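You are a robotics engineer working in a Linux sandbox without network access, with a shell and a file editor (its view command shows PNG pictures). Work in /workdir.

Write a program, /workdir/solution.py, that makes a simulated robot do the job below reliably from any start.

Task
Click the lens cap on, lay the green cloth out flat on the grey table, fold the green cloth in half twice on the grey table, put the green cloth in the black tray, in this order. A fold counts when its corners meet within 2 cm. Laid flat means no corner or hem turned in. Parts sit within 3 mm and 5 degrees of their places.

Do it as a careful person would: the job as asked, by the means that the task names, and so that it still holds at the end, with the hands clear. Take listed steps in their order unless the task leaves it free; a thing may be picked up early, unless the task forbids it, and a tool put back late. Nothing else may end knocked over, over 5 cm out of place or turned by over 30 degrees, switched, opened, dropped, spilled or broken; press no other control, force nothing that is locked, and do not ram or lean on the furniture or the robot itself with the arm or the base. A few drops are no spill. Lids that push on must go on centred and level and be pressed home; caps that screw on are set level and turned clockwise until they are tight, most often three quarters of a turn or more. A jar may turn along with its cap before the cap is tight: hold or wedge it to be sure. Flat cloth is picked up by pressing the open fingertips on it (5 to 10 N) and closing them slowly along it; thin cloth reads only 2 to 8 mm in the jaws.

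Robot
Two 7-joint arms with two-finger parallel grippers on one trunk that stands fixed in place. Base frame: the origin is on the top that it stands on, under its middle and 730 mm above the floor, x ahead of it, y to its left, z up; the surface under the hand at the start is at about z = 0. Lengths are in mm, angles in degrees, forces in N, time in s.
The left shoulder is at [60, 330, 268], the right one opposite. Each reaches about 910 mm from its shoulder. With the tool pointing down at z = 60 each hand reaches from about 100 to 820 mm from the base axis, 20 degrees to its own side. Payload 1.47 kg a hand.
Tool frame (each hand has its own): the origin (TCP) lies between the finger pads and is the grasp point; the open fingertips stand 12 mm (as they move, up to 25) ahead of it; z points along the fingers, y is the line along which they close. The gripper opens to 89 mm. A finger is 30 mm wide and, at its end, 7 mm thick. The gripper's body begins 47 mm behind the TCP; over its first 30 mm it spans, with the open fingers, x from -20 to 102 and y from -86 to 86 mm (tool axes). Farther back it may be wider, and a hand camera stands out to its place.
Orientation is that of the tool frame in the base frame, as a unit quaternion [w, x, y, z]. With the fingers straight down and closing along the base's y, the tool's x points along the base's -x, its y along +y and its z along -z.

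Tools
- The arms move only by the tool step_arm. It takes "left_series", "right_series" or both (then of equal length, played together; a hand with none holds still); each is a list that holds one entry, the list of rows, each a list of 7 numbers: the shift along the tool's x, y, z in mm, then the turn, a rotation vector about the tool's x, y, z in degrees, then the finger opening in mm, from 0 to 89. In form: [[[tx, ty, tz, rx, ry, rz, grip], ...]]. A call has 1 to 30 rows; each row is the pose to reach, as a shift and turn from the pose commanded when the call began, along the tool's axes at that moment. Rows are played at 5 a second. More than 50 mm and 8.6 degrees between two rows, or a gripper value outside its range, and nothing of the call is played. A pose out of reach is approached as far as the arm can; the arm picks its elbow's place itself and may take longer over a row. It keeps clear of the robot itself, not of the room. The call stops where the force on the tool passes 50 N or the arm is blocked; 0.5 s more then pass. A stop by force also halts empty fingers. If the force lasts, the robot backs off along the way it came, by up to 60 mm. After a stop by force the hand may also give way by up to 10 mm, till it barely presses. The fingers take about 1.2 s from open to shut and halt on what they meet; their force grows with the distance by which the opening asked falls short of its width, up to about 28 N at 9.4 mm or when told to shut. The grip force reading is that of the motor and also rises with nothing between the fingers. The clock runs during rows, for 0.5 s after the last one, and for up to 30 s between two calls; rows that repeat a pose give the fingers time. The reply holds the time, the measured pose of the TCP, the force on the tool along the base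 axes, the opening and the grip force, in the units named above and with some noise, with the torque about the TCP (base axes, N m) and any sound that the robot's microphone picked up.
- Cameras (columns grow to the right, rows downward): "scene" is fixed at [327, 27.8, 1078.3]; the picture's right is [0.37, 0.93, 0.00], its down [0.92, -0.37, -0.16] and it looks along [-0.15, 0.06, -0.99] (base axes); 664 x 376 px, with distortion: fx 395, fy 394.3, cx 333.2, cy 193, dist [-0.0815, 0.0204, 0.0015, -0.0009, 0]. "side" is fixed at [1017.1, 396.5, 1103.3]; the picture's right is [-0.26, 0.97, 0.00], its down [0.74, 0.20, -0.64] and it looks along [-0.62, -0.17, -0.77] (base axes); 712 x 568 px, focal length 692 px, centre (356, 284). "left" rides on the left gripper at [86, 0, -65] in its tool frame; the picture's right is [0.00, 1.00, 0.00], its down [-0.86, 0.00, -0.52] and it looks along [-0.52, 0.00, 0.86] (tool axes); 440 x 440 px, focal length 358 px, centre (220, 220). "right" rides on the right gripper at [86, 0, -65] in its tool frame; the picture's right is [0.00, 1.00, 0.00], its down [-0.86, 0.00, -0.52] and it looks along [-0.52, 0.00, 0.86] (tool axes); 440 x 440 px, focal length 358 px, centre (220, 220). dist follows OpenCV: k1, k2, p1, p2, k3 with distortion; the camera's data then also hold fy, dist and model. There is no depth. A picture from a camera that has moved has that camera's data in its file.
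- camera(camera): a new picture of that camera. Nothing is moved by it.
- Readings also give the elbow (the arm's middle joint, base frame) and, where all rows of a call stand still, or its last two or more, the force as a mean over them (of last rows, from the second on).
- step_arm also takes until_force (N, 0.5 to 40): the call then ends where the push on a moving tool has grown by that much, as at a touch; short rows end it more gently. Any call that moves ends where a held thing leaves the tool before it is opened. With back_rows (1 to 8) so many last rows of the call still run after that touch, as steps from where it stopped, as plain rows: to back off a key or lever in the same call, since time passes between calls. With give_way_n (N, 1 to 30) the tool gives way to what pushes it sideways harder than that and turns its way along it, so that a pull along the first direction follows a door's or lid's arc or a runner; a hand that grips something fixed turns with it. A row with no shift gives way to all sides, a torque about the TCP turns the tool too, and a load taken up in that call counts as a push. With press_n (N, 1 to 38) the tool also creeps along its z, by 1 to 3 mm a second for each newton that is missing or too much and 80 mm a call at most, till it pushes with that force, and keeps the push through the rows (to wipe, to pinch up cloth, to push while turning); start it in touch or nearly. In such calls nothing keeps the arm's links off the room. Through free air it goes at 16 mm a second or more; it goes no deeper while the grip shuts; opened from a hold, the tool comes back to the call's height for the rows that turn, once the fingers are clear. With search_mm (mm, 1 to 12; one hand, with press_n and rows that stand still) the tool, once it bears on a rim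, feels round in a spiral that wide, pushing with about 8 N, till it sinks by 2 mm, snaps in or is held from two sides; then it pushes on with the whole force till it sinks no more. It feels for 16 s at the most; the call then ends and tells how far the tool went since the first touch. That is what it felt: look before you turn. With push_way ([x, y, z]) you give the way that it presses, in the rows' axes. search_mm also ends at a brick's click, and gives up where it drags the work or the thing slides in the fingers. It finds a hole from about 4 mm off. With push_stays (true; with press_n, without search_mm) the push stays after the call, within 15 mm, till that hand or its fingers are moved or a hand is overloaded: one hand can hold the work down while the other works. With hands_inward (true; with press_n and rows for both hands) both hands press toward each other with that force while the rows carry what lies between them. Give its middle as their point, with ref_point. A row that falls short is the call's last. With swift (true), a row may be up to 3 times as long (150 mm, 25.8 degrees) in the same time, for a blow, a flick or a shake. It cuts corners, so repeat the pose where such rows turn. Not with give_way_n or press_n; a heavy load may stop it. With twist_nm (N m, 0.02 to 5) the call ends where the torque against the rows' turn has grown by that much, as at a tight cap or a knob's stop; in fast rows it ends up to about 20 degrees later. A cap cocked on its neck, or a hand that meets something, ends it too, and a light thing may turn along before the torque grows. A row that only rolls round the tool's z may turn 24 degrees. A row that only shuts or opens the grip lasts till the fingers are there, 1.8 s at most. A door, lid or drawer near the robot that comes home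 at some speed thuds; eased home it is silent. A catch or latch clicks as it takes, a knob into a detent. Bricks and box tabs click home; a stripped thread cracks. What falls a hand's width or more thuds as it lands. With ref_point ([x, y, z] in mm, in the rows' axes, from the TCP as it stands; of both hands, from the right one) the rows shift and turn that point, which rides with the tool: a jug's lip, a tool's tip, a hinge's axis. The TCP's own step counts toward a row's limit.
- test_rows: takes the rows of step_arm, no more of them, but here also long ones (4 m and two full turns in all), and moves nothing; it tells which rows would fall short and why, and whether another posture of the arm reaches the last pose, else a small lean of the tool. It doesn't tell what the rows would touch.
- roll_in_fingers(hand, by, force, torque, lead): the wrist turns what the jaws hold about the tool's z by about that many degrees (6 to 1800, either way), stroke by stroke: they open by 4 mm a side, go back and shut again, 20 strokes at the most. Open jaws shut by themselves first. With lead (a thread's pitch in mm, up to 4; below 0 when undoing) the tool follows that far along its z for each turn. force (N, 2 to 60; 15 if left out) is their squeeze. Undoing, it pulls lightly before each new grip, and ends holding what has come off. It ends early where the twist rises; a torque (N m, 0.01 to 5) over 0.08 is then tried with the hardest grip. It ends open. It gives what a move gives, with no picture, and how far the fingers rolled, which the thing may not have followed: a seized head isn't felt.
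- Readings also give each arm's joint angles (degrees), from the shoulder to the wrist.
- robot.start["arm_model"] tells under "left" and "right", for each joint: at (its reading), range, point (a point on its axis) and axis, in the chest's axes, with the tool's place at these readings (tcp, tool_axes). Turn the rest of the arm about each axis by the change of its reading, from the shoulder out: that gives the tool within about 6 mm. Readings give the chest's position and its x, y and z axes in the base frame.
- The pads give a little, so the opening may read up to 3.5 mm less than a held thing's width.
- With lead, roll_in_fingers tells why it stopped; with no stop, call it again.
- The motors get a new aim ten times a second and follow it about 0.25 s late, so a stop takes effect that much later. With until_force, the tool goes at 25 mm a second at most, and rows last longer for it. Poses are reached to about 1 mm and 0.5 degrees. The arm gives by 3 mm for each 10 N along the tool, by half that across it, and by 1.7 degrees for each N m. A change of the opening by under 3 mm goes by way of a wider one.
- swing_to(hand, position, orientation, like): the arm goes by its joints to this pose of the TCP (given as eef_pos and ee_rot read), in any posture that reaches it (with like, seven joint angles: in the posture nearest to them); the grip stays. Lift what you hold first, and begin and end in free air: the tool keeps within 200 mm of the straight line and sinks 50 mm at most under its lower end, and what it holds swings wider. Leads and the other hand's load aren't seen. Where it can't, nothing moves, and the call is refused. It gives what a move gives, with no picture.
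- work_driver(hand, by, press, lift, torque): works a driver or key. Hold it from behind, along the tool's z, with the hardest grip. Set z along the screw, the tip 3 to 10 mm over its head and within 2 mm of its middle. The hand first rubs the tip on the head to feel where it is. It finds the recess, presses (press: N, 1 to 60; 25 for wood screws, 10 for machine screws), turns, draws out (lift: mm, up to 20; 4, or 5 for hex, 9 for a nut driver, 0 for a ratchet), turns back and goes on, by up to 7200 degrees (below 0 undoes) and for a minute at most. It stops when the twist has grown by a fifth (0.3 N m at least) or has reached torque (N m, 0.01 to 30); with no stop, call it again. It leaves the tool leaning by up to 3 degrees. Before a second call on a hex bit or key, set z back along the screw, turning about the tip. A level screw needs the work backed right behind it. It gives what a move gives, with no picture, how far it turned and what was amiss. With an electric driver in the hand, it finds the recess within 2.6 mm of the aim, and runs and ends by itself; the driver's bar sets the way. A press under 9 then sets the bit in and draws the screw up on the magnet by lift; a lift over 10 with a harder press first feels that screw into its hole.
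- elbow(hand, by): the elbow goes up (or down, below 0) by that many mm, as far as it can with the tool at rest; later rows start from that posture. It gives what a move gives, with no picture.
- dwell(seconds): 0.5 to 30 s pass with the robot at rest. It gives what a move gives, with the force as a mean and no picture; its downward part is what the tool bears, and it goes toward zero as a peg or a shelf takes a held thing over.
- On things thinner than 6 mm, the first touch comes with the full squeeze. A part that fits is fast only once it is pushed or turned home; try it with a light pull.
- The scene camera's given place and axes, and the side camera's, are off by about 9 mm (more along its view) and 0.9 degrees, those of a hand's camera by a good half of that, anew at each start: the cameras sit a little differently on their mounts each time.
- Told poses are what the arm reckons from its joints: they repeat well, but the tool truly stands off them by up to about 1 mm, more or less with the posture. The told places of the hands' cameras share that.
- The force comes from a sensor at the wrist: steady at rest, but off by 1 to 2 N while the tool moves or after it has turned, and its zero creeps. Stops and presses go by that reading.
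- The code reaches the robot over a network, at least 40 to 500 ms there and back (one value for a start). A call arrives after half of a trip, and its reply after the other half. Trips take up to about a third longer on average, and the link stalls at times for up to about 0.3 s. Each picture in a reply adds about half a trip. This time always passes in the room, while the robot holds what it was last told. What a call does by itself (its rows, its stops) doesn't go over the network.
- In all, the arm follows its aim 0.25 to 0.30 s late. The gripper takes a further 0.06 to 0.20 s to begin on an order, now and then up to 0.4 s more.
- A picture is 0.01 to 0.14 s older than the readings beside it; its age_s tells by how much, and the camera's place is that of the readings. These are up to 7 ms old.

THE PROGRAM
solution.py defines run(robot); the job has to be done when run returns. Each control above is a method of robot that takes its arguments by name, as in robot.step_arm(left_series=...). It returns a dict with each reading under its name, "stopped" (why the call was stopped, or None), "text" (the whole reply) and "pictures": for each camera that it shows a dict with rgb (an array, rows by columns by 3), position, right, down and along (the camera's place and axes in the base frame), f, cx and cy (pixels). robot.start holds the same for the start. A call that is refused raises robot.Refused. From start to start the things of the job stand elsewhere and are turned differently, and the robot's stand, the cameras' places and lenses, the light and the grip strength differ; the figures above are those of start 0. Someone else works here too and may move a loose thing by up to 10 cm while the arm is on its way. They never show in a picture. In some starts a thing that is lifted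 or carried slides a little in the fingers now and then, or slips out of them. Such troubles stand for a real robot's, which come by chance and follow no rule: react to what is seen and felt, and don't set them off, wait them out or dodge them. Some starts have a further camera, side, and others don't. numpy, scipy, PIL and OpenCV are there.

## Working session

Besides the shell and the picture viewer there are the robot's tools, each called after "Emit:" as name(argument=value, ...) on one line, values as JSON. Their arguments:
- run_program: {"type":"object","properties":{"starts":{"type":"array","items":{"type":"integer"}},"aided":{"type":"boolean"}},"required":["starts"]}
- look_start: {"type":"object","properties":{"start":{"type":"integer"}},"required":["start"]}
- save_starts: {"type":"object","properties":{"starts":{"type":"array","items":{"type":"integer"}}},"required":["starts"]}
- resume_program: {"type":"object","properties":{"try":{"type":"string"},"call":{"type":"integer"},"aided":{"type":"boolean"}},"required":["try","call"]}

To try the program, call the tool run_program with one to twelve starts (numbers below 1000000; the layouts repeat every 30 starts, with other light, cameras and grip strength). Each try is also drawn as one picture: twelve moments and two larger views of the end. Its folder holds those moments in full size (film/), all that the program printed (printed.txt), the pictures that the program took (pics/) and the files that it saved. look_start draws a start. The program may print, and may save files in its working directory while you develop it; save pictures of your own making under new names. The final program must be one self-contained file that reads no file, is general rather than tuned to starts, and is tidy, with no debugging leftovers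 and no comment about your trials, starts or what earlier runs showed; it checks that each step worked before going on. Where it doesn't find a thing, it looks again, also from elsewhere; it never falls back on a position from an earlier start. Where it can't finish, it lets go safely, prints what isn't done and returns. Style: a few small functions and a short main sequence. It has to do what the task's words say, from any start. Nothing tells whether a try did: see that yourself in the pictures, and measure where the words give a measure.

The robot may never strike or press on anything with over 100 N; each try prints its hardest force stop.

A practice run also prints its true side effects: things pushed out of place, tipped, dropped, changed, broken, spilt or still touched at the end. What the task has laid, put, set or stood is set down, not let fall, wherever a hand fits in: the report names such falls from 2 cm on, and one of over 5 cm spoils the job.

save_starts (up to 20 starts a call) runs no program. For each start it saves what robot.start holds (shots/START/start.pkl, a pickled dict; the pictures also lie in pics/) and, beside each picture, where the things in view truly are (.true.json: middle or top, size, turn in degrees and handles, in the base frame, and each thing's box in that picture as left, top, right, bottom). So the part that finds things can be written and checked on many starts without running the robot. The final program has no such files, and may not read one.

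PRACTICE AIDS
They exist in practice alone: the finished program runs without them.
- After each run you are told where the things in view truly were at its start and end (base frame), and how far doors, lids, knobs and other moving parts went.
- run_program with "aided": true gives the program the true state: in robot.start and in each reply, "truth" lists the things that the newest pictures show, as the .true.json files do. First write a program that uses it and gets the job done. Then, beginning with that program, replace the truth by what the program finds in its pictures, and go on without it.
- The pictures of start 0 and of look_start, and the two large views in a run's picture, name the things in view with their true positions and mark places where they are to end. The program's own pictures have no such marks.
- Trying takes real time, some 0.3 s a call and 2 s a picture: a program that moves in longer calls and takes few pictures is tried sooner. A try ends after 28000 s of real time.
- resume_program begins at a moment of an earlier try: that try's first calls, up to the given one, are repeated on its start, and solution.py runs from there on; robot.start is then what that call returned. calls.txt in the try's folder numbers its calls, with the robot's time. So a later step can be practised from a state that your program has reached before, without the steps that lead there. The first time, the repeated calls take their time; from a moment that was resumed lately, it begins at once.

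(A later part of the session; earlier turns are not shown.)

```bash
cd /workdir; wc -l src/*.py; cat src/a_rig.py
```

```text
  214 src/a_rig.py
  232 src/b_see.py
  146 src/c_room.py
  162 src/d_cap.py
   71 src/dev.py
  416 src/e_cloth.py
   40 src/f_main.py
 1281 total
"""Cap the lens, then spread the green cloth, fold it twice and put it in the tray.

The tray takes up the part of the table that both hands reach, so it is slid aside for the
work on the cloth and slid back at the end. Everything is seen with the left hand's camera.

Places are in the table frame: the base frame turned about z until x runs along the table's
long edge, toward the end with the tray. Lengths are in mm, angles in degrees.
"""
from collections import namedtuple
from itertools import chain, combinations, permutations

import cv2
import numpy as np
from scipy import ndimage, optimize
from scipy.spatial.transform import Rotation, Slerp

LEFT, RIGHT = HANDS = ("left", "right")
SIDE = {LEFT: 1, RIGHT: -1}
OPEN, SHUT = 89.0, 0.0
TIP = 24.5                                      # shut fingertips ahead of the TCP
CAMERA_PLACE = np.array([86.0, 0.0, -65.0])     # in the tool frame
MOUNT_PLAY = np.array([4, 4, 8, 0.4, 0.4, 0.4])  # usual shift and turn of the camera on its mount
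OVERHEAD = 600.0                                # height of the camera for an overview
REACH = 705.0                                   # from the shoulder, with the tool upright
CLOTH = 312.0                                   # side of the square cloth
NIP = 32.0                                      # opening with which cloth is pinched up
FLAP = 24.0                                     # how far a hem juts over the table's edge to be gripped
SCOOP = 28.0                                    # lean of the fingers that go under it
TRAY, TRAY_HEIGHT, TRAY_FLOOR = np.array([274.0, 234.0]), 30.0, 4.0
CAP_PROFILE = ((26.5, 0), (27.5, 2), (27.5, 14), (26.5, 16))        # (radius, height)
LENS_RADIUS, LENS_HEIGHT = 28.0, 54.0
RING_RADIUS, RING_HEIGHT = 27.2, 46.0           # the bright ring round the lens
SEAT = 52.0                                     # height of the cap's rim when it is home
HOVER = 74.0                                    # and when it is carried

Pose = namedtuple("Pose", "place turn grip", defaults=(None, None, None))


class Setback(Exception):
    """A step did not work out."""


def require(condition, otherwise):
    if not condition:
        raise Setback(otherwise)


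# ---------------------------------------------------------------- geometry

def unit(angle):
    return np.array([np.cos(np.radians(angle)), np.sin(np.radians(angle))])


def axes(angle):
    return np.array([unit(angle), unit(angle + 90)])


def bearing(vector):
    return np.degrees(np.arctan2(vector[1], vector[0]))


def length(vectors):
    return np.linalg.norm(vectors, axis=-1)


def wrap(angle, period=360.0):
    return (angle + period / 2) % period - period / 2


def at(point, height):
    return np.array([point[0], point[1], height], float)


def grid(low, high, height=0.0, pitch=1.0):
    """Points of a level plane, as an array indexed [y, x]."""
    x, y = np.meshgrid(np.arange(low[0], high[0], pitch), np.arange(low[1], high[1], pitch))
    return np.stack([x, y, np.full(x.shape, height)], -1)


def circle(radius, angles):
    return np.c_[radius * unit(angles).T, np.zeros(len(angles))]


def outside(offsets, size, yaw=0.0):
    """How far offsets from a rectangle's middle lie outside it; below zero within it."""
    beyond = abs(offsets @ axes(yaw).T) - np.divide(size, 2)
    return length(np.maximum(beyond, 0)) + np.minimum(beyond.max(-1), 0)


def aim(heading, lean=0.0):
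    """Tool pointing down, its camera on the side `heading`, the fingers swung that way by `lean`."""
    return Rotation.from_euler("ZYX", [heading, -lean, 180], degrees=True)


def viewpoint(target, distance, heading, slant=0.0):
    """The pose that shows `target` clear of the fingers, the line of sight swung by `slant` to `heading`."""
    turn = aim(heading, 19 + slant)
    return Pose(target - aim(heading, slant).apply([0, 0, distance]) - turn.apply(CAMERA_PLACE), turn)


# ---------------------------------------------------------------- the robot

class Rig:
    """The robot and its newest readings, in the table frame."""

    def __init__(self, robot):
        self.robot = robot
        self.state = dict(robot.start)
        self.grip = {hand: min(OPEN, self.gap(hand)) for hand in HANDS}
        self.camera_error = np.zeros(6)         # shift and turn of the camera on its mount
        self.clicks = 0                         # heard so far
        self.use_frame(0.0)

    def use_frame(self, yaw):
        self.frame = Rotation.from_euler("z", -yaw, degrees=True)
        self.ahead = wrap(-yaw)
        self.shoulder = {hand: self.frame.apply([60, SIDE[hand] * 330, 0])[:2] for hand in HANDS}
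        self.rest = Pose(at(self.shoulder[RIGHT] + 330 * unit(self.ahead), 300), aim(self.ahead))

    def call(self, tool, **arguments):
        try:
            reply = getattr(self.robot, tool)(**arguments)
        except self.robot.Refused as refusal:
            raise Setback(f"{tool} was refused: {refusal}") from refusal
        self.state.update(reply)
        self.clicks += any("snap" in line for line in reply["text"].splitlines() if line.startswith("heard"))
        return reply

    def place(self, hand):
        return self.frame.apply(self.state[hand + "_eef_pos"])

    def turn(self, hand):
        return self.frame * Rotation.from_quat(np.roll(self.state[hand + "_ee_rot"], -1))

    def gap(self, hand):
        return self.state[hand + "_finger_gap"]

    def load(self, hand):
        return -self.state[hand + "_wrist_force"][2]

    def holds(self, hand):
        return self.gap(hand) > (1.0 if self.grip[hand] == SHUT else self.grip[hand] + 8)

    def facing(self, point, hand=LEFT):
        return self.ahead + wrap(bearing(point[:2] - self.shoulder[hand]) - self.ahead)

    def view(self, picture):
        return View(picture, self.frame, self.camera_error)

    def look(self):
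        return self.view(self.call("camera", camera=LEFT)["pictures"][LEFT])

    def series(self, waypoints):
        """The rows for waypoints, each of which gives a Pose by hand."""
        series = {}
        for hand in waypoints[0]:
            place, back = self.place(hand), self.turn(hand).inv()
            series[hand + "_series"] = [[
                np.r_[back.apply(pose.place - place), (back * pose.turn).as_rotvec(degrees=True),
                      np.clip(pose.grip, SHUT, OPEN)].tolist() for pose in (poses[hand] for poses in waypoints)]]
        return series

    def sample(self, waypoints, step, least):
        """Cut the ways between waypoints into steps. What a Pose leaves out stays as it was."""
        last = {hand: Pose(self.place(hand), self.turn(hand), self.grip[hand]) for hand in waypoints[0]}
        for poses in waypoints:
            goal = {hand: Pose(*(old if new is None else new for old, new in zip(last[hand], poses[hand])))
                    for hand in poses}
            shift = {hand: goal[hand].place - last[hand].place for hand in poses}
            spin = {hand: (last[hand].turn.inv() * goal[hand].turn).as_rotvec() for hand in poses}
            count = np.ceil(max(max(least, length(shift[hand]) / step, np.degrees(length(spin[hand])) / 7.8)
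                                for hand in poses))
            for t in np.arange(1, count + 1) / count:
                yield {hand: Pose(last[hand].place + t * shift[hand],
                                  last[hand].turn * Rotation.from_rotvec(t * spin[hand]),
                                  (1 - t) * last[hand].grip + t * goal[hand].grip) for hand in poses}
            last = goal

    def move(self, *waypoints, step=45.0, least=1, **options):
        """Take the hands through the waypoints together; tells whether they arrived."""
        while True:
            steps = list(self.sample(waypoints, step, least))
            steps, waypoints, step, least = steps[:30], steps[30:], 49.0, 1
            stopped = self.call("step_arm", **self.series(steps), **options)["stopped"]
            self.grip.update({hand: pose.grip for hand, pose in steps[-1].items()})
            if stopped or not waypoints:
                return not stopped and all(length(self.place(hand) - pose.place) < 8
                                           for hand, pose in steps[-1].items())

    def go(self, hand, *poses, **options):
        return self.move(*({hand: pose} for pose in poses), **options)

    def can_go(self, hand, *poses):
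        return "fall short" not in self.call("test_rows", **self.series([{hand: pose} for pose in poses]))["text"]

    def rise(self, height=130.0, hands=HANDS):
        for _ in range(3):
            if low := {hand: Pose(at(self.place(hand), height)) for hand in hands if self.place(hand)[2] < height - 8}:
                self.move(low)

    def swing(self, hand, pose):
        """Go to a pose in free air, if possible by the joints, ending elbow up with the wrist mid-range."""
        back = self.frame.inv()
        facing = self.facing(pose.place, hand) - self.ahead
        if length(self.place(hand) - pose.place) < 3:
            return
        try:
            self.call("swing_to", hand=hand, position=back.apply(pose.place).tolist(),
                      orientation=np.roll((back * pose.turn).as_quat(), 1).tolist(),
                      like=[float(-SIDE[hand] * facing), -20.0, 0.0, 120.0, 0.0, 80.0, 0.0])
        except Setback:
            require(self.go(hand, pose), f"the {hand} hand is held up")
```

```bash
cd /workdir; cat src/e_cloth.py
```

```text
# ---------------------------------------------------------------- handling the cloth

ALONG = {LEFT: aim(-90), RIGHT: aim(-90)}                   # the fingers close along the line
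ACROSS = {LEFT: aim(0, 15), RIGHT: aim(0)}                  # or across it,
LEANING_APART = {LEFT: aim(0, -10), RIGHT: aim(0, 18)}      # also where they have to come close together
OVER_TRAY = {LEFT: aim(0, -18), RIGHT: aim(0, 10)}          # and near the right shoulder


class Hold(namedtuple("Hold", "middle line span stance opening", defaults=(ALONG, NIP))):
    """A level line with a hand at each end, the left one ahead; `stance` is each hand's turn from the line."""

    def poses(self, height, middle=None, roll=0.0, grip=None):
        """The poses that have the fingertips on the line, taken to that height and middle."""
        middle = self.middle if middle is None else np.array(middle)
        frame = Rotation.from_euler("ZX", [self.line, roll], degrees=True)
        return {hand: Pose(at(middle + SIDE[hand] * self.span / 2 * unit(self.line), height)
                           - (frame * turn).apply([0, 0, TIP]), frame * turn, grip)
                for hand, turn in self.stance.items()}

    def shifted(self, rig, shift=(0, 0), up=0.0, apart=0.0, grip=None):
        """The poses that the hands have now, shifted."""
        return {hand: Pose(rig.place(hand) + at(shift + SIDE[hand] * apart / 2 * unit(self.line), up), grip=grip)
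                for hand in self.stance}


def hold_between(left, right):
    return Hold((left + right) / 2, bearing(left - right), length(left - right))


def single_hold(rig, hand, point, closing, opening=NIP):
    """One hand's hold on a point, with the fingers closing that way."""
    facing = rig.facing(point, hand)
    return Hold(point, facing + wrap(closing - 90 - facing, 180), 0, {hand: aim(0)}, opening)


def in_reach(rig, hold):
    return all(255 < length(pose.place[:2] - rig.shoulder[hand]) < REACH for hand, pose in hold.poses(0).items())


def make_way(rig, hand):
    """Take the other hand out of the way."""
    if hand == LEFT:
        rig.swing(RIGHT, rig.rest)
    else:
        rig.swing(LEFT, Pose(at(rig.shoulder[LEFT] + (400, -100), 300), aim(0)))


def press_on(rig, hold):
    """Press the open fingertips on the cloth; gives the height that they came to."""
    require(rig.move(hold.poses(110, grip=hold.opening)), "the hands can't get over the cloth")
    rig.move(hold.poses(12), step=30)
    require(not rig.state["stopped"], "the hands met something over the cloth")
    rig.move(hold.shifted(rig), least=5, press_n=7)
    return np.mean([rig.place(hand)[2] for hand in hold.stance]) - TIP


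def carry(rig, *waypoints, step=36.0):
    """Move with the cloth in hand, and make sure that it is still there."""
    require(rig.move(*waypoints, step=step) and all(map(rig.holds, waypoints[0])), "the cloth didn't come along")


def pinch(rig, hold):
    """Close the pressed fingertips slowly along the cloth, and lift it a little; gives the new hold."""
    slack = np.clip(hold.span - 160, 0, hold.opening - 6) if hold.stance is ALONG else 0
    press_on(rig, hold)
    rig.move(hold.shifted(rig, apart=-slack, grip=SHUT), least=6, press_n=7)
    rig.move(hold.shifted(rig), least=2, press_n=3)
    carry(rig, hold.shifted(rig, up=30), step=15)
    return hold._replace(span=hold.span - slack)


def slide(rig, hold, pivot, goal, turn=0.0):
    """Slide the cloth under the fingertips, so that its point `pivot` comes to `goal` while it turns by `turn`."""
    shift = goal + (hold.middle - pivot) @ axes(turn) - hold.middle
    shift *= 1 + 1.5 / max(length(shift), 3)        # the arms give a little
    turn += np.clip(turn / 3, -3, 3) if hold.span == 0 else 0
    height = press_on(rig, hold)
    rig.move(*(hold._replace(line=hold.line + t * turn).poses(height, hold.middle + t * t * shift)
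               for t in np.linspace(0, 1, 2 + int(abs(turn) / 7.5))[1:]), step=16, press_n=7)


def clamp(rig, room, hem, widest=OPEN):
    """Take a side that juts over the table's edge near its ends, with one finger of each hand under all layers.

    Gives the hold. If the right fingers stay more than `widest` apart, they have the hem edgewise and let it go.
    """
    (right, _), (left, _) = hem
    right, left, stance = (right + 25, left - 25, ACROSS) if left - right > 220 else (right + 25, left - 10, LEANING_APART)
    hold = Hold(np.array([(right + left) / 2, room.edge]), 0, max(left - right, 120), stance)
    flap = room.edge - hem[:, 1].mean()

    def lower_finger_at(inward, height, opening):
        inward, height = (inward, height) + (opening / 2, -12.5 * (opening / OPEN) ** 3) @ axes(SCOOP)
        return hold.poses(height, hold.middle + (0, inward), SCOOP, opening)

    rig.rise()
    rig.move(hold.poses(110, hold.middle, 10, 88), lower_finger_at(-18 - flap, 14, 88))
    require(rig.move(lower_finger_at(-8 - flap, -20, 88), lower_finger_at(9 - flap, -33, 88), step=25),
            "the fingers don't get under the hem")
    PEEK(rig, 'under')
    rig.move(lower_finger_at(-10, -18, 88), lower_finger_at(-8.5, 0, 72),
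             *(lower_finger_at(-7, 7.5, opening) for opening in (54, 36, 18, SHUT)), least=4)
    PEEK(rig, 'clamped', 1)
    LOG('gaps', rig.gap(LEFT), rig.gap(RIGHT), 'F', *(rig.frame.apply(rig.state[h + '_wrist_force']).round() for h in HANDS))
    if not all(map(rig.holds, HANDS)) or rig.gap(RIGHT) > widest:
        rig.move(hold.poses(18, hold.middle - (0, 22), 12, 36), hold.poses(70, hold.middle - (0, 28)), least=4)
        raise Setback("the hem is not flat in the fingers")
    return hold


def let_hem_fall(rig, hold, way):
    """Open the leading fingers, so that the clamped hem tips over along `way`, and lift the hands off."""
    rig.move(hold.shifted(rig, 14 * unit(way), 1, grip=30), hold.shifted(rig, 24 * unit(way), 45), least=4)


def lay_diagonally(rig, room, hand):
    """Lay the cloth that hangs from one hand down across the free part of the table."""
    middle = room.free_patch()
    end, way, hang = (middle + (120, 105), 39, 380) if hand == LEFT else (middle + (-60, 100), 90, 260)
    hold, start = Hold(end, way, 0, {hand: ALONG[hand]}), end - (hang + 25) * unit(way)
    carry(rig, hold.poses(330, rig.place(hand)[:2]), hold.poses(hang + 60, start))
    carry(rig, hold.poses(hang + 20, start), hold.poses(hang - 12, start + 45 * unit(way)), hold.poses(15), step=26)
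    rig.move(hold.shifted(rig, 15 * unit(way), grip=60), least=4)
    rig.rise()


def lift_taut(rig, room, hold):
    """Lift the pinched cloth and draw it taut in the air, along the table; gives the new hold."""
    station = room.free_patch() - (0, 30)
    carry(rig, *(hold._replace(line=(1 - t) * hold.line).poses(170 + 180 * t ** 0.5, (1 - t) * hold.middle + t * station)
                 for t in np.linspace(0.05, 1, 5)))
    hold = hold._replace(middle=station, line=0)
    rig.move(hold._replace(span=min(hold.span + 150, 390)).poses(350), until_force=2)
    span = length(rig.place(LEFT) - rig.place(RIGHT))
    LOG('span', round(hold.span), round(span), 'gaps', rig.gap(LEFT), rig.gap(RIGHT))
    return hold._replace(span=span - 5)


def draw_in(rig, room, hold, end, roll=0.0):
    """Lower the hanging cloth beside the table and draw it in over the edge."""
    x, beside = min(end[0], room.end - 180), room.edge - 30
    carry(rig, hold.poses(370, (x, beside), -25), hold.poses(150, (x, beside), -10), hold.poses(70, (x, beside + 50)),
          hold.poses(22, end - (0, 45), roll), hold.poses(9, end, roll), step=32)


def set_down(rig, room):
    """After a setback: lay down what the hands still hold of the cloth, and open them."""
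    holding = [hand for hand in HANDS if rig.holds(hand) and rig.place(hand)[2] > 70][:1]
    rig.move({hand: Pose(grip=36) for hand in HANDS if hand not in holding})
    rig.rise()
    for hand in holding:
        make_way(rig, hand)
        lay_diagonally(rig, room, hand)


# ---------------------------------------------------------------- spreading the cloth

def pinch_point(cloth, room, near, closing, spare):
    """The point closest to `near` where both fingertips land on cloth that lies firm, with some to spare."""
    points = near + grid((-90, -90), (91, 91), 0, 2)[..., :2].reshape(-1, 2)
    points = points[(cloth.cover(points) > 0.5) & (room.off_lens(points, (134, 40), closing) > 2)]
    for offset in np.linspace(-1, 1, 5) * (NIP / 2 + spare):
        tip = points[:, None] + np.c_[np.full(15, offset), np.linspace(-14, 14, 15)] @ axes(closing)
        firm = (room.margin(tip) > -5) | (room.off_tray(tip) < 0)
        points = points[((cloth.cover(tip) * firm).mean(1) > 0.62) & (abs(room.off_tray(tip) + 5).min(1) > 12)]
    return points[np.argmin(length(points - near))] if len(points) else None


def hold_at_ends(rig, cloth, room, start, end, spare):
    """The hold near two places of the outline; None if the hands can't take it."""
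    line = wrap(bearing(end - start) - 35, 180) + 35
    right, left = (pinch_point(cloth, room, place, line, spare) for place in sorted((start, end), key=unit(line).dot))
    if left is None or right is None:
        return None
    hold = hold_between(left, right)
    return hold if hold.span > 165 and in_reach(rig, hold) else None


def hems(cloth, held_side):
    """(merit, start, end) of the stretches of the outline that look like a free hem, best first."""
    choices = []
    for first, last in permutations(cloth.bends, 2):
        points = cloth.stretch(first, last)
        chord = points[-1] - points[0]
        share, outward = length(chord) / CLOTH, unit(bearing(chord) - 90)
        worse, better = sorted([cloth.bends[first], cloth.bends[last]])
        merit = (np.interp(share, (0.64, 0.92, 0.97), (0.64, 0.92, 0.97 + 1.2 * cloth.spread ** 3)) + better + 0.6 * worse
                 - abs((points - points[0]) @ outward).max() / 40 - 0.7 * (outward @ held_side > 0.8))
        if 0.64 < share < 1.08 and merit > 0.7:
            choices.append((merit, points[0], points[-1]))
    return sorted(choices, key=lambda choice: -choice[0])[:12]


def far_pairs(cloth, held_side, random):
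    """(0, one, other) of the outline's tips that lie far apart and look most like free corners, best first."""
    def merit(pair):
        ends = cloth.outline[list(pair)]
        return (length(ends[1] - ends[0]) / CLOTH + 0.3 * sum(map(cloth.bends.get, pair))
                - (ends.mean(0) - cloth.middle) @ held_side / 160 + random.uniform(0, 0.15))

    tips = list(cloth.bends)
    tips = [tips[k] for k in cv2.convexHull(cloth.outline[tips].astype(np.float32), returnPoints=False)[:, 0]]
    return [(0, *cloth.outline[list(pair)]) for pair in sorted(combinations(tips, 2), key=merit, reverse=True)[:12]]


def corner_hold(rig, cloth, room, held_side, spare, random):
    """The left hand's hold on what looks most like a free corner."""
    def merit(index):
        arm = cloth.outline[index] - cloth.middle
        return cloth.bends[index] + (length(arm) - arm @ held_side) / 400 + random.uniform(0, 0.15)

    for index in sorted(cloth.bends, key=merit, reverse=True):
        corner = cloth.outline[index]
        inward = cloth.outline[length(cloth.outline - corner) < 50].mean(0) - corner
        point = pinch_point(cloth, room, corner, bearing(inward) + 90, spare)
        if point is not None and in_reach(rig, hold := single_hold(rig, LEFT, point, bearing(inward) + 90)):
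            return hold
    raise Setback("the cloth offers no hold")


def hang_by_tips(rig, room, hold):
    """Pinch the cloth up at two places, let the rest fall open and lay it down again."""
    hold = lift_taut(rig, room, pinch(rig, hold))
    depth = min(CLOTH, CLOTH ** 2 / (hold.span + 64))
    draw_in(rig, room, hold, room.free_patch(max(hold.span + 64, CLOTH), depth, (60, 0)) + (0, depth / 2 - 30))
    rig.move(hold.shifted(rig, apart=NIP - 6, grip=NIP), least=4)


def hang_by_hem(rig, room, hold, hem_middle):
    """Slide a whole hem over the table's edge, hang the cloth up by it and lay it down again."""
    x, y = room.free_patch()
    jutting = np.array([x, room.edge - FLAP])
    slide(rig, hold, hem_middle, jutting, -hold.line)
    hold = clamp(rig, room, jutting + [(-CLOTH / 2, 0), (CLOTH / 2, 0)])
    carry(rig, hold.poses(110, jutting + (0, 70), 15), hold.poses(350, jutting + (0, 120), -10))
    draw_in(rig, room, hold, jutting + (0, CLOTH - 40), -6)
    let_hem_fall(rig, hold, 90)
    slide(rig, hold._replace(middle=jutting + (0, CLOTH - 70), span=240), jutting - (0, 16), (x, y - CLOTH / 2))


def comb(rig, room, hold):
    """Slide the cloth out by its far side until the near side hangs down and falls open, and slide it back taut."""
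    x, y = room.free_patch()
    slide(rig, hold, hold.middle, (x, room.edge + 140), -hold.line)
    rig.move(hold.shifted(rig, (0, y + CLOTH / 2 - 55 - room.edge - 140)), step=14, press_n=7)


def iron(rig, room, cloth, corner):
    """Turn a corner's tip out: one fingertip pins the cloth while the other wipes outward."""
    way = bearing(corner - cloth.middle)
    hold = single_hold(rig, LEFT if length(corner - rig.shoulder[LEFT]) > 280 else RIGHT, corner - 42 * unit(way), way, 4)
    if room.off_lens(corner - 18 * unit(way), (140, 50), way) > 0 and in_reach(rig, hold):
        make_way(rig, *hold.stance)
        press_on(rig, hold)
        rig.move(hold.shifted(rig, 24 * unit(way), grip=52), least=10, press_n=7)
        rig.rise()


def spread_once(rig, room, cloth, last_move, stuck, random):
    """Make the move that suits how the cloth lies; gives its name."""
    if cloth.spread > 0.93 and room.margin(cloth.outline).min() <= -6 and last_move != "slide":
        DEBUG(cloth, None, "slide")
        far = hold_between(*cloth.side(90))
        slide(rig, far._replace(middle=far.middle - 55 * unit(far.line + 90), span=220), far.middle,
              room.free_patch() + (0, CLOTH / 2), -far.line)
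        return "slide"
    turned_in = [corner for corner in cloth.quadrangle() if 7.5 < length(cloth.outline - corner).min() < 22]
    if cloth.spread > 0.95 and turned_in and last_move != "iron":
        DEBUG(cloth, None, "iron")
        for corner in turned_in:
            iron(rig, room, cloth, corner)
        return "iron"
    held_side = np.array({"corner": unit(39), "tips": (0, 1)}.get(last_move, (0, 0)))
    choices = hems(cloth, held_side) + far_pairs(cloth, held_side, random)
    spare = random.uniform(12, 30) if last_move == "miss" else 9
    for merit, start, end in choices:
        way, middle = bearing(end - start), (start + end) / 2
        hold = Hold(middle + 55 * unit(way + 90), wrap(way, 180), 200)
        if merit > 1.6 and length(end - start) > CLOTH - 25 and cloth.spread > 0.6 and in_reach(rig, hold):
            if abs(way) < 50:
                DEBUG(cloth, hold, f"hem {merit:.2f} {length(end - start):.0f}")
                hang_by_hem(rig, room, hold, middle)
                return "hem"
            if abs(way) > 160 and cloth.spread > 0.75 and last_move != "comb":
                DEBUG(cloth, hold, f"comb {merit:.2f} {length(end - start):.0f}")
                comb(rig, room, hold)
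                return "comb"
    for merit, start, end in [] if stuck else choices:
        if hold := hold_at_ends(rig, cloth, room, start, end, spare):
            DEBUG(cloth, hold, f"tips {merit:.2f} {length(end - start):.0f}")
            hang_by_tips(rig, room, hold)
            return "tips"
    hold = corner_hold(rig, cloth, room, held_side, spare, random)
    DEBUG(cloth, hold, "corner")
    pinch(rig, hold)
    lay_diagonally(rig, room, LEFT)
    return "corner"


def spread_cloth(rig, room):
    """Work on the cloth until it lies flat as a whole square; gives its outline."""
    random, move, spreads = np.random.default_rng(0), None, []
    for _ in range(ROUNDS):
        view = persist(3, park_tray, rig, room, recover=set_down)
        cloth = first_found(chain([view], lookouts(rig)), Cloth, "the cloth")
        if cloth.spread > 0.9:
            cloth = Cloth(overview(rig, room))
        whole = (0.96 * CLOTH, 1.05 * CLOTH)
        if cloth.spread > 0.95 and cloth.is_rectangle(whole, whole, 9) and room.margin(cloth.outline).min() > -6:
            DEBUG(cloth, None, "flat")
            return cloth
        if rig.state["t"] > TMAX: break  # DEV
        spreads = [cloth.spread] if move == "corner" else spreads + [cloth.spread]
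        stuck = (move == "tips" and cloth.spread < 0.3
                 or len(spreads) > 3 and max(spreads[-3:]) < min(spreads[-4] + 0.08, 0.8))
        try:
            move = spread_once(rig, room, cloth, move, stuck, random)
        except Setback as setback:
            print("Trying again:", setback)
            move = "miss"
            set_down(rig, room)
    DEBUG(Cloth(overview(rig, room)), None, "last")
    raise Setback("the cloth won't lie flat")


# ---------------------------------------------------------------- folding the cloth and putting it away

def line_up(rig, room, cloth, way, goal):
    """Turn and slide the cloth until its side that faced `way` lies along the table's edge, its middle at `goal`.

    Gives the cloth's outline and that side's ends, which are reckoned from the rest, as a jutting hem droops.
    """
    origin, frame = cloth.frame(way)
    ends = (cloth.side(way) - origin) @ frame.T
    for tolerance in (3, 3.5, 4, 5, 6):
        hem, turn = origin + ends @ frame, wrap(-bearing((ends[1] - ends[0]) @ frame))
        LOG('edge', (hem - goal).round(1).tolist(), round(turn, 1))
        if abs(hem[:, 1] - goal[1]).max() < tolerance and abs(hem[:, 0].mean() - goal[0]) < 15:
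            return cloth, hem
        if cloth.spread > 0.75:
            leading = 0.82 if goal[1] < hem[:, 1].mean() else 0.18
            hold = Hold(origin + leading * (hem.mean(0) - origin), -turn, 220)
        elif cloth.spread > 0.37:
            hold = Hold((origin + hem.mean(0)) / 2, 90 - turn, 210)
        else:
            hold = Hold((origin + hem.mean(0)) / 2 + 20 * unit(-135 - turn), 20 - turn, 0, {LEFT: ALONG[LEFT]}, 80)
        slide(rig, hold, hem.mean(0), goal, turn)
        cloth = Cloth(overview(rig, room), cloth.height)
        origin, frame = cloth.frame(-90)
        DEBUG(cloth, None, "fold-edge")
    raise Setback("the cloth won't come to the table's edge")


def take_side(rig, room, cloth, way, goal):
    """Line the cloth up and clamp its jutting side; gives the cloth's outline, that side's ends and the hold."""
    for widest in (9.4, 9.4, OPEN, OPEN):
        cloth, hem = line_up(rig, room, cloth, way, goal)
        try:
            return cloth, hem, clamp(rig, room, hem, widest)
        except Setback as setback:
            print("Trying again:", setback)
            cloth, way = Cloth(overview(rig, room), cloth.height), -90
            DEBUG(cloth, None, "fold-edge")
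    raise Setback("the hem can't be gripped")


def fold(rig, room, cloth, way, x):
    """Bring the side that faces `way` over the table's edge at `x`, and lay it on the opposite one.

    The hem is lifted until the crease is at the middle, so that it doesn't drag the lower half along.
    """
    cloth, hem, hold = take_side(rig, room, cloth, way, (x, room.edge - FLAP))
    near, far = hold_between(*hem[::-1]), hold_between(*cloth.side(90))
    stroke = far.middle - near.middle - (0, 2 * (room.edge - near.middle[1]))
    LOG('fold', far.middle.round(1), round(far.line, 1), round(near.line, 1), round(far.span), round(near.span), stroke.round(1))
    arc = (0.1, 40, SCOOP), (0.33, 100, 15), (0.58, 138, 5), (0.75, 100, 0), (0.9, 48, -5), (1, 12, -8)
    carry(rig, *(hold._replace(line=t * (far.line + near.line)).poses(height, hold.middle + t * stroke, roll)
                 for t, height, roll in arc), step=16)
    PEEK(rig, 'down', 1); LOG('gaps', rig.gap(LEFT), rig.gap(RIGHT))
    let_hem_fall(rig, hold, 90)
    return Cloth(overview(rig, room), 2 * cloth.height + 1)


def fold_twice(rig, room, cloth):
    cloth = fold(rig, room, cloth, -90, room.folding_place(room.free_patch()[0], room.end - 165, 300))
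    DEBUG(cloth, None, "fold1")
    CHECK(cloth.is_rectangle((140, 162), (300, 326), 10), "the first fold is not even")
    return fold_again(rig, room, cloth)


def fold_again(rig, room, cloth):
    cloth = fold(rig, room, cloth, 180, room.folding_place(room.end - 255, room.end - 225, 196))
    DEBUG(cloth, None, "fold2")
    CHECK(cloth.is_rectangle((140, 168), (140, 168), 12), "the second fold is not even")
    return cloth


def put_in_tray(rig, room, cloth):
    """Lift the cloth by its four hems and lay it in the tray."""
    persist(3, park_tray, rig, room, recover=set_down)
    *_, hold = take_side(rig, room, cloth, 180, (room.end - 258, room.edge - FLAP + 2))
    carry(rig, hold.poses(60, hold.middle + (0, 25), 15), hold.poses(175, hold.middle + (0, 110)), step=20)
    hold = hold._replace(line=room.tray[2], stance=OVER_TRAY)
    middle, inward = room.tray[:2] + 32 * unit(hold.line), unit(hold.line + 90)
    carry(rig, hold.poses(175, middle + 75 * inward), step=22)
    PEEK(rig, 'hung'); LOG('gaps', rig.gap(LEFT), rig.gap(RIGHT))
    carry(rig, *(hold.poses(height, middle + along * inward, roll) for height, along, roll in
                 ((140, 75, 0), (112, 55, 0), (45, -10, 5), (TRAY_FLOOR + 10, -42, 10))), step=14)
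    PEEK(rig, 'laid')
    let_hem_fall(rig, hold, hold.line - 90)
    cloth = Cloth(overview(rig, room, wide=True), 10)
    DEBUG(cloth, None, "tray")
    CHECK(cloth.is_rectangle((140, 168), (140, 168), 12) and room.off_tray(cloth.outline).max() < 0,
          "the cloth doesn't lie neatly in the tray")
```

```bash
cd /workdir; cat src/f_main.py src/dev.py; cat mk.sh rs.sh ex/f6.py
```

```text
# ---------------------------------------------------------------- the job

def persist(tries, step, rig, *arguments, recover=None):
    """Do a step, and after a setback do it again."""
    for remaining in range(tries - 1, -1, -1):
        try:
            return step(rig, *arguments)
        except Setback as setback:
            if not remaining:
                raise
            print("Trying again:", setback)
            if recover:
                recover(rig, *arguments)


def fold_and_put_away(rig, room):
    put_in_tray(rig, room, fold_twice(rig, room, spread_cloth(rig, room)))


def let_go(rig):
    """Lower what the hands hold until it rests, open them and lift them clear."""
    for hand in filter(rig.holds, HANDS):
        rig.go(hand, Pose(at(rig.place(hand), 30)), until_force=5)
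        rig.go(hand, Pose(grip=rig.gap(hand) + 25))
    rig.rise(170)


def run(robot):
    rig = Rig(robot)
    to_do = ["click the cap on", "spread the cloth, fold it and put it in the tray", "slide the tray back"]
    try:
        room = persist(3, explore, rig)
        persist(8, cap_lens, rig, room)
        to_do.pop(0)
        persist(TRIES, fold_and_put_away, rig, room, recover=set_down)
        to_do.pop(0)
        persist(3, return_tray, rig, room, recover=set_down)
    except Setback as setback:
        print(f"Gave up, as {setback}. Not done: {'; '.join(to_do)}.")
        let_go(rig)

# ======== practice wrapper
import builtins, pickle, time, traceback
def LOG(*a):
    with open('log.txt','a') as f: builtins.print('#',*a,file=f)
def _w(s):
    with open('log.txt','a') as f: f.write(s+'\n')
print=LOG
_F=Rotation.from_euler('z',-45,degrees=True)
class Spy:
    def __init__(s,r):
        s.r=r; s.start=r.start; s.Refused=r.Refused; s.T={}; s.n=0; s.t0=time.time(); s.see(r.start); s.pic=None
        global SPY; SPY=s
    def see(s,rep):
        for x in rep.get('truth') or []: s.T[x['name']]=x
    def own(s):
        t=s.T.get('green cloth')
        return (_F.apply(t['own_corners']).round().astype(int).tolist(),t['lies_open'],t['top_z']) if t else None
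    def __getattr__(s,name):
        def f(**kw):
            try: rep=getattr(s.r,name)(**kw)
            except s.r.Refused as e:
                _w(f'REFUSED {name} {e}'); raise
            s.n+=1; s.see(rep)
            opt={k:v for k,v in kw.items() if not k.endswith('series') and k not in('position','orientation','like','push_way')}
            hs=[h for h in HANDS if h+'_series' in kw or kw.get('hand')==h]
            if name=='camera':
                s.pic=rep['pictures'][kw['camera']]; _w(f"{s.n} cam {kw['camera']}")
                p=dict(s.pic); p['rgb']=cv2.imencode('.png',np.asarray(p['rgb']))[1]
                pickle.dump((p,dict(s.T),{k:v for k,v in s.last.items() if k not in('pictures','truth','text')}),open(f"p{s.n:03d}_{kw['camera']}.pkl",'wb'))
            elif name!='test_rows':
                s.last=rep
                for h in hs: _w(f"{s.n} [{time.time()-s.t0:.0f}s t={rep['t']}] {h} {_F.apply(rep[h+'_eef_pos']).round(1).tolist()} F {_F.apply(rep[h+'_wrist_force']).round(1).tolist()} T {_F.apply(rep[h+'_ft_torque']).round(2).tolist()} gap {rep[h+'_finger_gap']} {rep[h+'_finger_force']} q {np.round(rep[h+'_joint angles']).astype(int).tolist()} E {_F.apply(rep[h+'_elbow']).round().astype(int).tolist()} {opt or ''}")
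            e=[l for l in rep['text'].split('\n') if not l.startswith(('left_','right_','chest','t:','left joints allow','right joints allow','taken','stops so far','hardest press'))]
            if e: _w(f'{s.n}  >> '+' | '.join(e).replace("the force on the tool changed by as much as was asked; the commanded pose now lies on the row's line, as far along as the tool got","felt"))
            return rep
        return f
def DEBUG(cloth,hold,tag):
    o=SPY.own()
    im=np.nan_to_num(cloth.image)[...,::-1].astype(np.uint8).copy()
    P=lambda p: tuple(np.round(np.array(p[:2])-cloth.origin).astype(int).tolist())
    if hold:
        for h,p in hold.poses(0).items():
            c=(p.place+p.turn.apply([0,0,TIP]))[:2]
            A=axes(bearing(p.turn.apply([1,0,0])))
            for k in(-hold.opening/2-3,hold.opening/2+3): cv2.line(im,P(c+(-15,k)@A),P(c+(15,k)@A),(255,0,0) if h==LEFT else (0,0,255),3)
    d=''
    if o:
        for c in o[0]: cv2.circle(im,P(c),6,(0,255,255),1)
        c=np.array(o[0],float)
        if tag.startswith(('fold','tray')): d=np.sort([length(c[i]-c[j]) for i in range(4) for j in range(i)]).round().astype(int).tolist()
    im=im[::-1][100:620].copy()
    cv2.putText(im,f'{SPY.n} {tag} {cloth.spread:.2f}',(60,im.shape[0]-12),0,1.2,(0,255,255),2)
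    cv2.imwrite(f'd{SPY.n:03d}.jpg',im)
    _w(f'CLOTH {SPY.n} t={SPY.last["t"]:.0f} {tag} sp {cloth.spread:.2f} | {o} {d}')
def PEEK(rig,tag,hands=0):
    if SPY.T and PEEKS:
        rig.call('camera',camera='side' if 'side' in SPY.start['pictures'] else 'scene'); c=np.array(SPY.own()[0]); _w(f'PEEK {SPY.n} {tag} {SPY.own()} max {length(c[:,None]-c).max():.0f}')
        for h in HANDS if hands else ():
            p=rig.call('camera',camera=h)['pictures'][h]
            cv2.imwrite(f'c{SPY.n:03d}_{tag}_{h[0]}.png',np.asarray(p['rgb'])[...,::-1])
BIAS=lambda:0
def CHECK(ok,why):
    if not ok: LOG('CHECK FAILS',why)
_run=run
def run(robot):
    global VARIANT,NIP
    s=Spy(robot); s.last=robot.start; VARIANT=int(abs(robot.start['right_eef_pos'][2])*10)
    try: _run(s)
    except Exception: LOG('CRASH',traceback.format_exc())

#!/usr/bin/env bash
# mk.sh "ROUNDS=9; ..."  : practice build
cat src/[a-f]_*.py src/dev.py > solution.py
echo >> solution.py; echo "ROUNDS=9; TRIES=1; PEEKS=True; CLOTH_TOO=True; TMAX=480" >> solution.py; echo "$1" >> solution.py
python3 -c "import solution"
#!/usr/bin/env bash
# rs.sh RUN_startN ex/file.py : practice build for a resume; the file defines trial(rig, room)
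bash mk.sh "$3"
python3 - "$1" "$2" <<'P'
import sys,re
t=open(f'runs/{sys.argv[1]}/log.txt').read()
err=[float(v) for v in re.search(r'# mount \[([^\]]*)\]',t)[1].split()][:6]
yaw,edge,end=map(float,re.search(r'# table (\S+) (\S+) (\S+)',t).groups())
open('solution.py','a').write(f'''
def _run(robot):
    rig=Rig(robot); rig.use_frame({yaw}); rig.camera_error=np.array({err})
    LOG('mount',rig.camera_error); LOG('table',{yaw},{edge},{end})
    rig.grip={{h:(SHUT if rig.gap(h)<12 else rig.grip[h]) for h in HANDS}}
    try: rig.call('camera',camera='side'); SPY.start['pictures']={{'side':0}}
    except Setback: pass
    rig.call('camera',camera='scene')
    T=SPY.T; tray=T.get('black tray') or T['cloth tray']
    room=Room({edge},{end},at(rig.frame.apply(tray.get('centre') or tray['top']),tray['yaw']-{yaw}))
    room.tray_home=np.array([440.,-150,0]); room.lens=rig.frame.apply((T.get('camera lens') or dict(centre=[192,286,30]))['centre'])
    trial(rig,room)
'''+open(sys.argv[2]).read())
P
python3 -c "import solution"
def trial(rig,room):
    room.capped=True
    put_in_tray(rig,room,fold_twice(rig,room,Cloth(overview(rig,room))))
```

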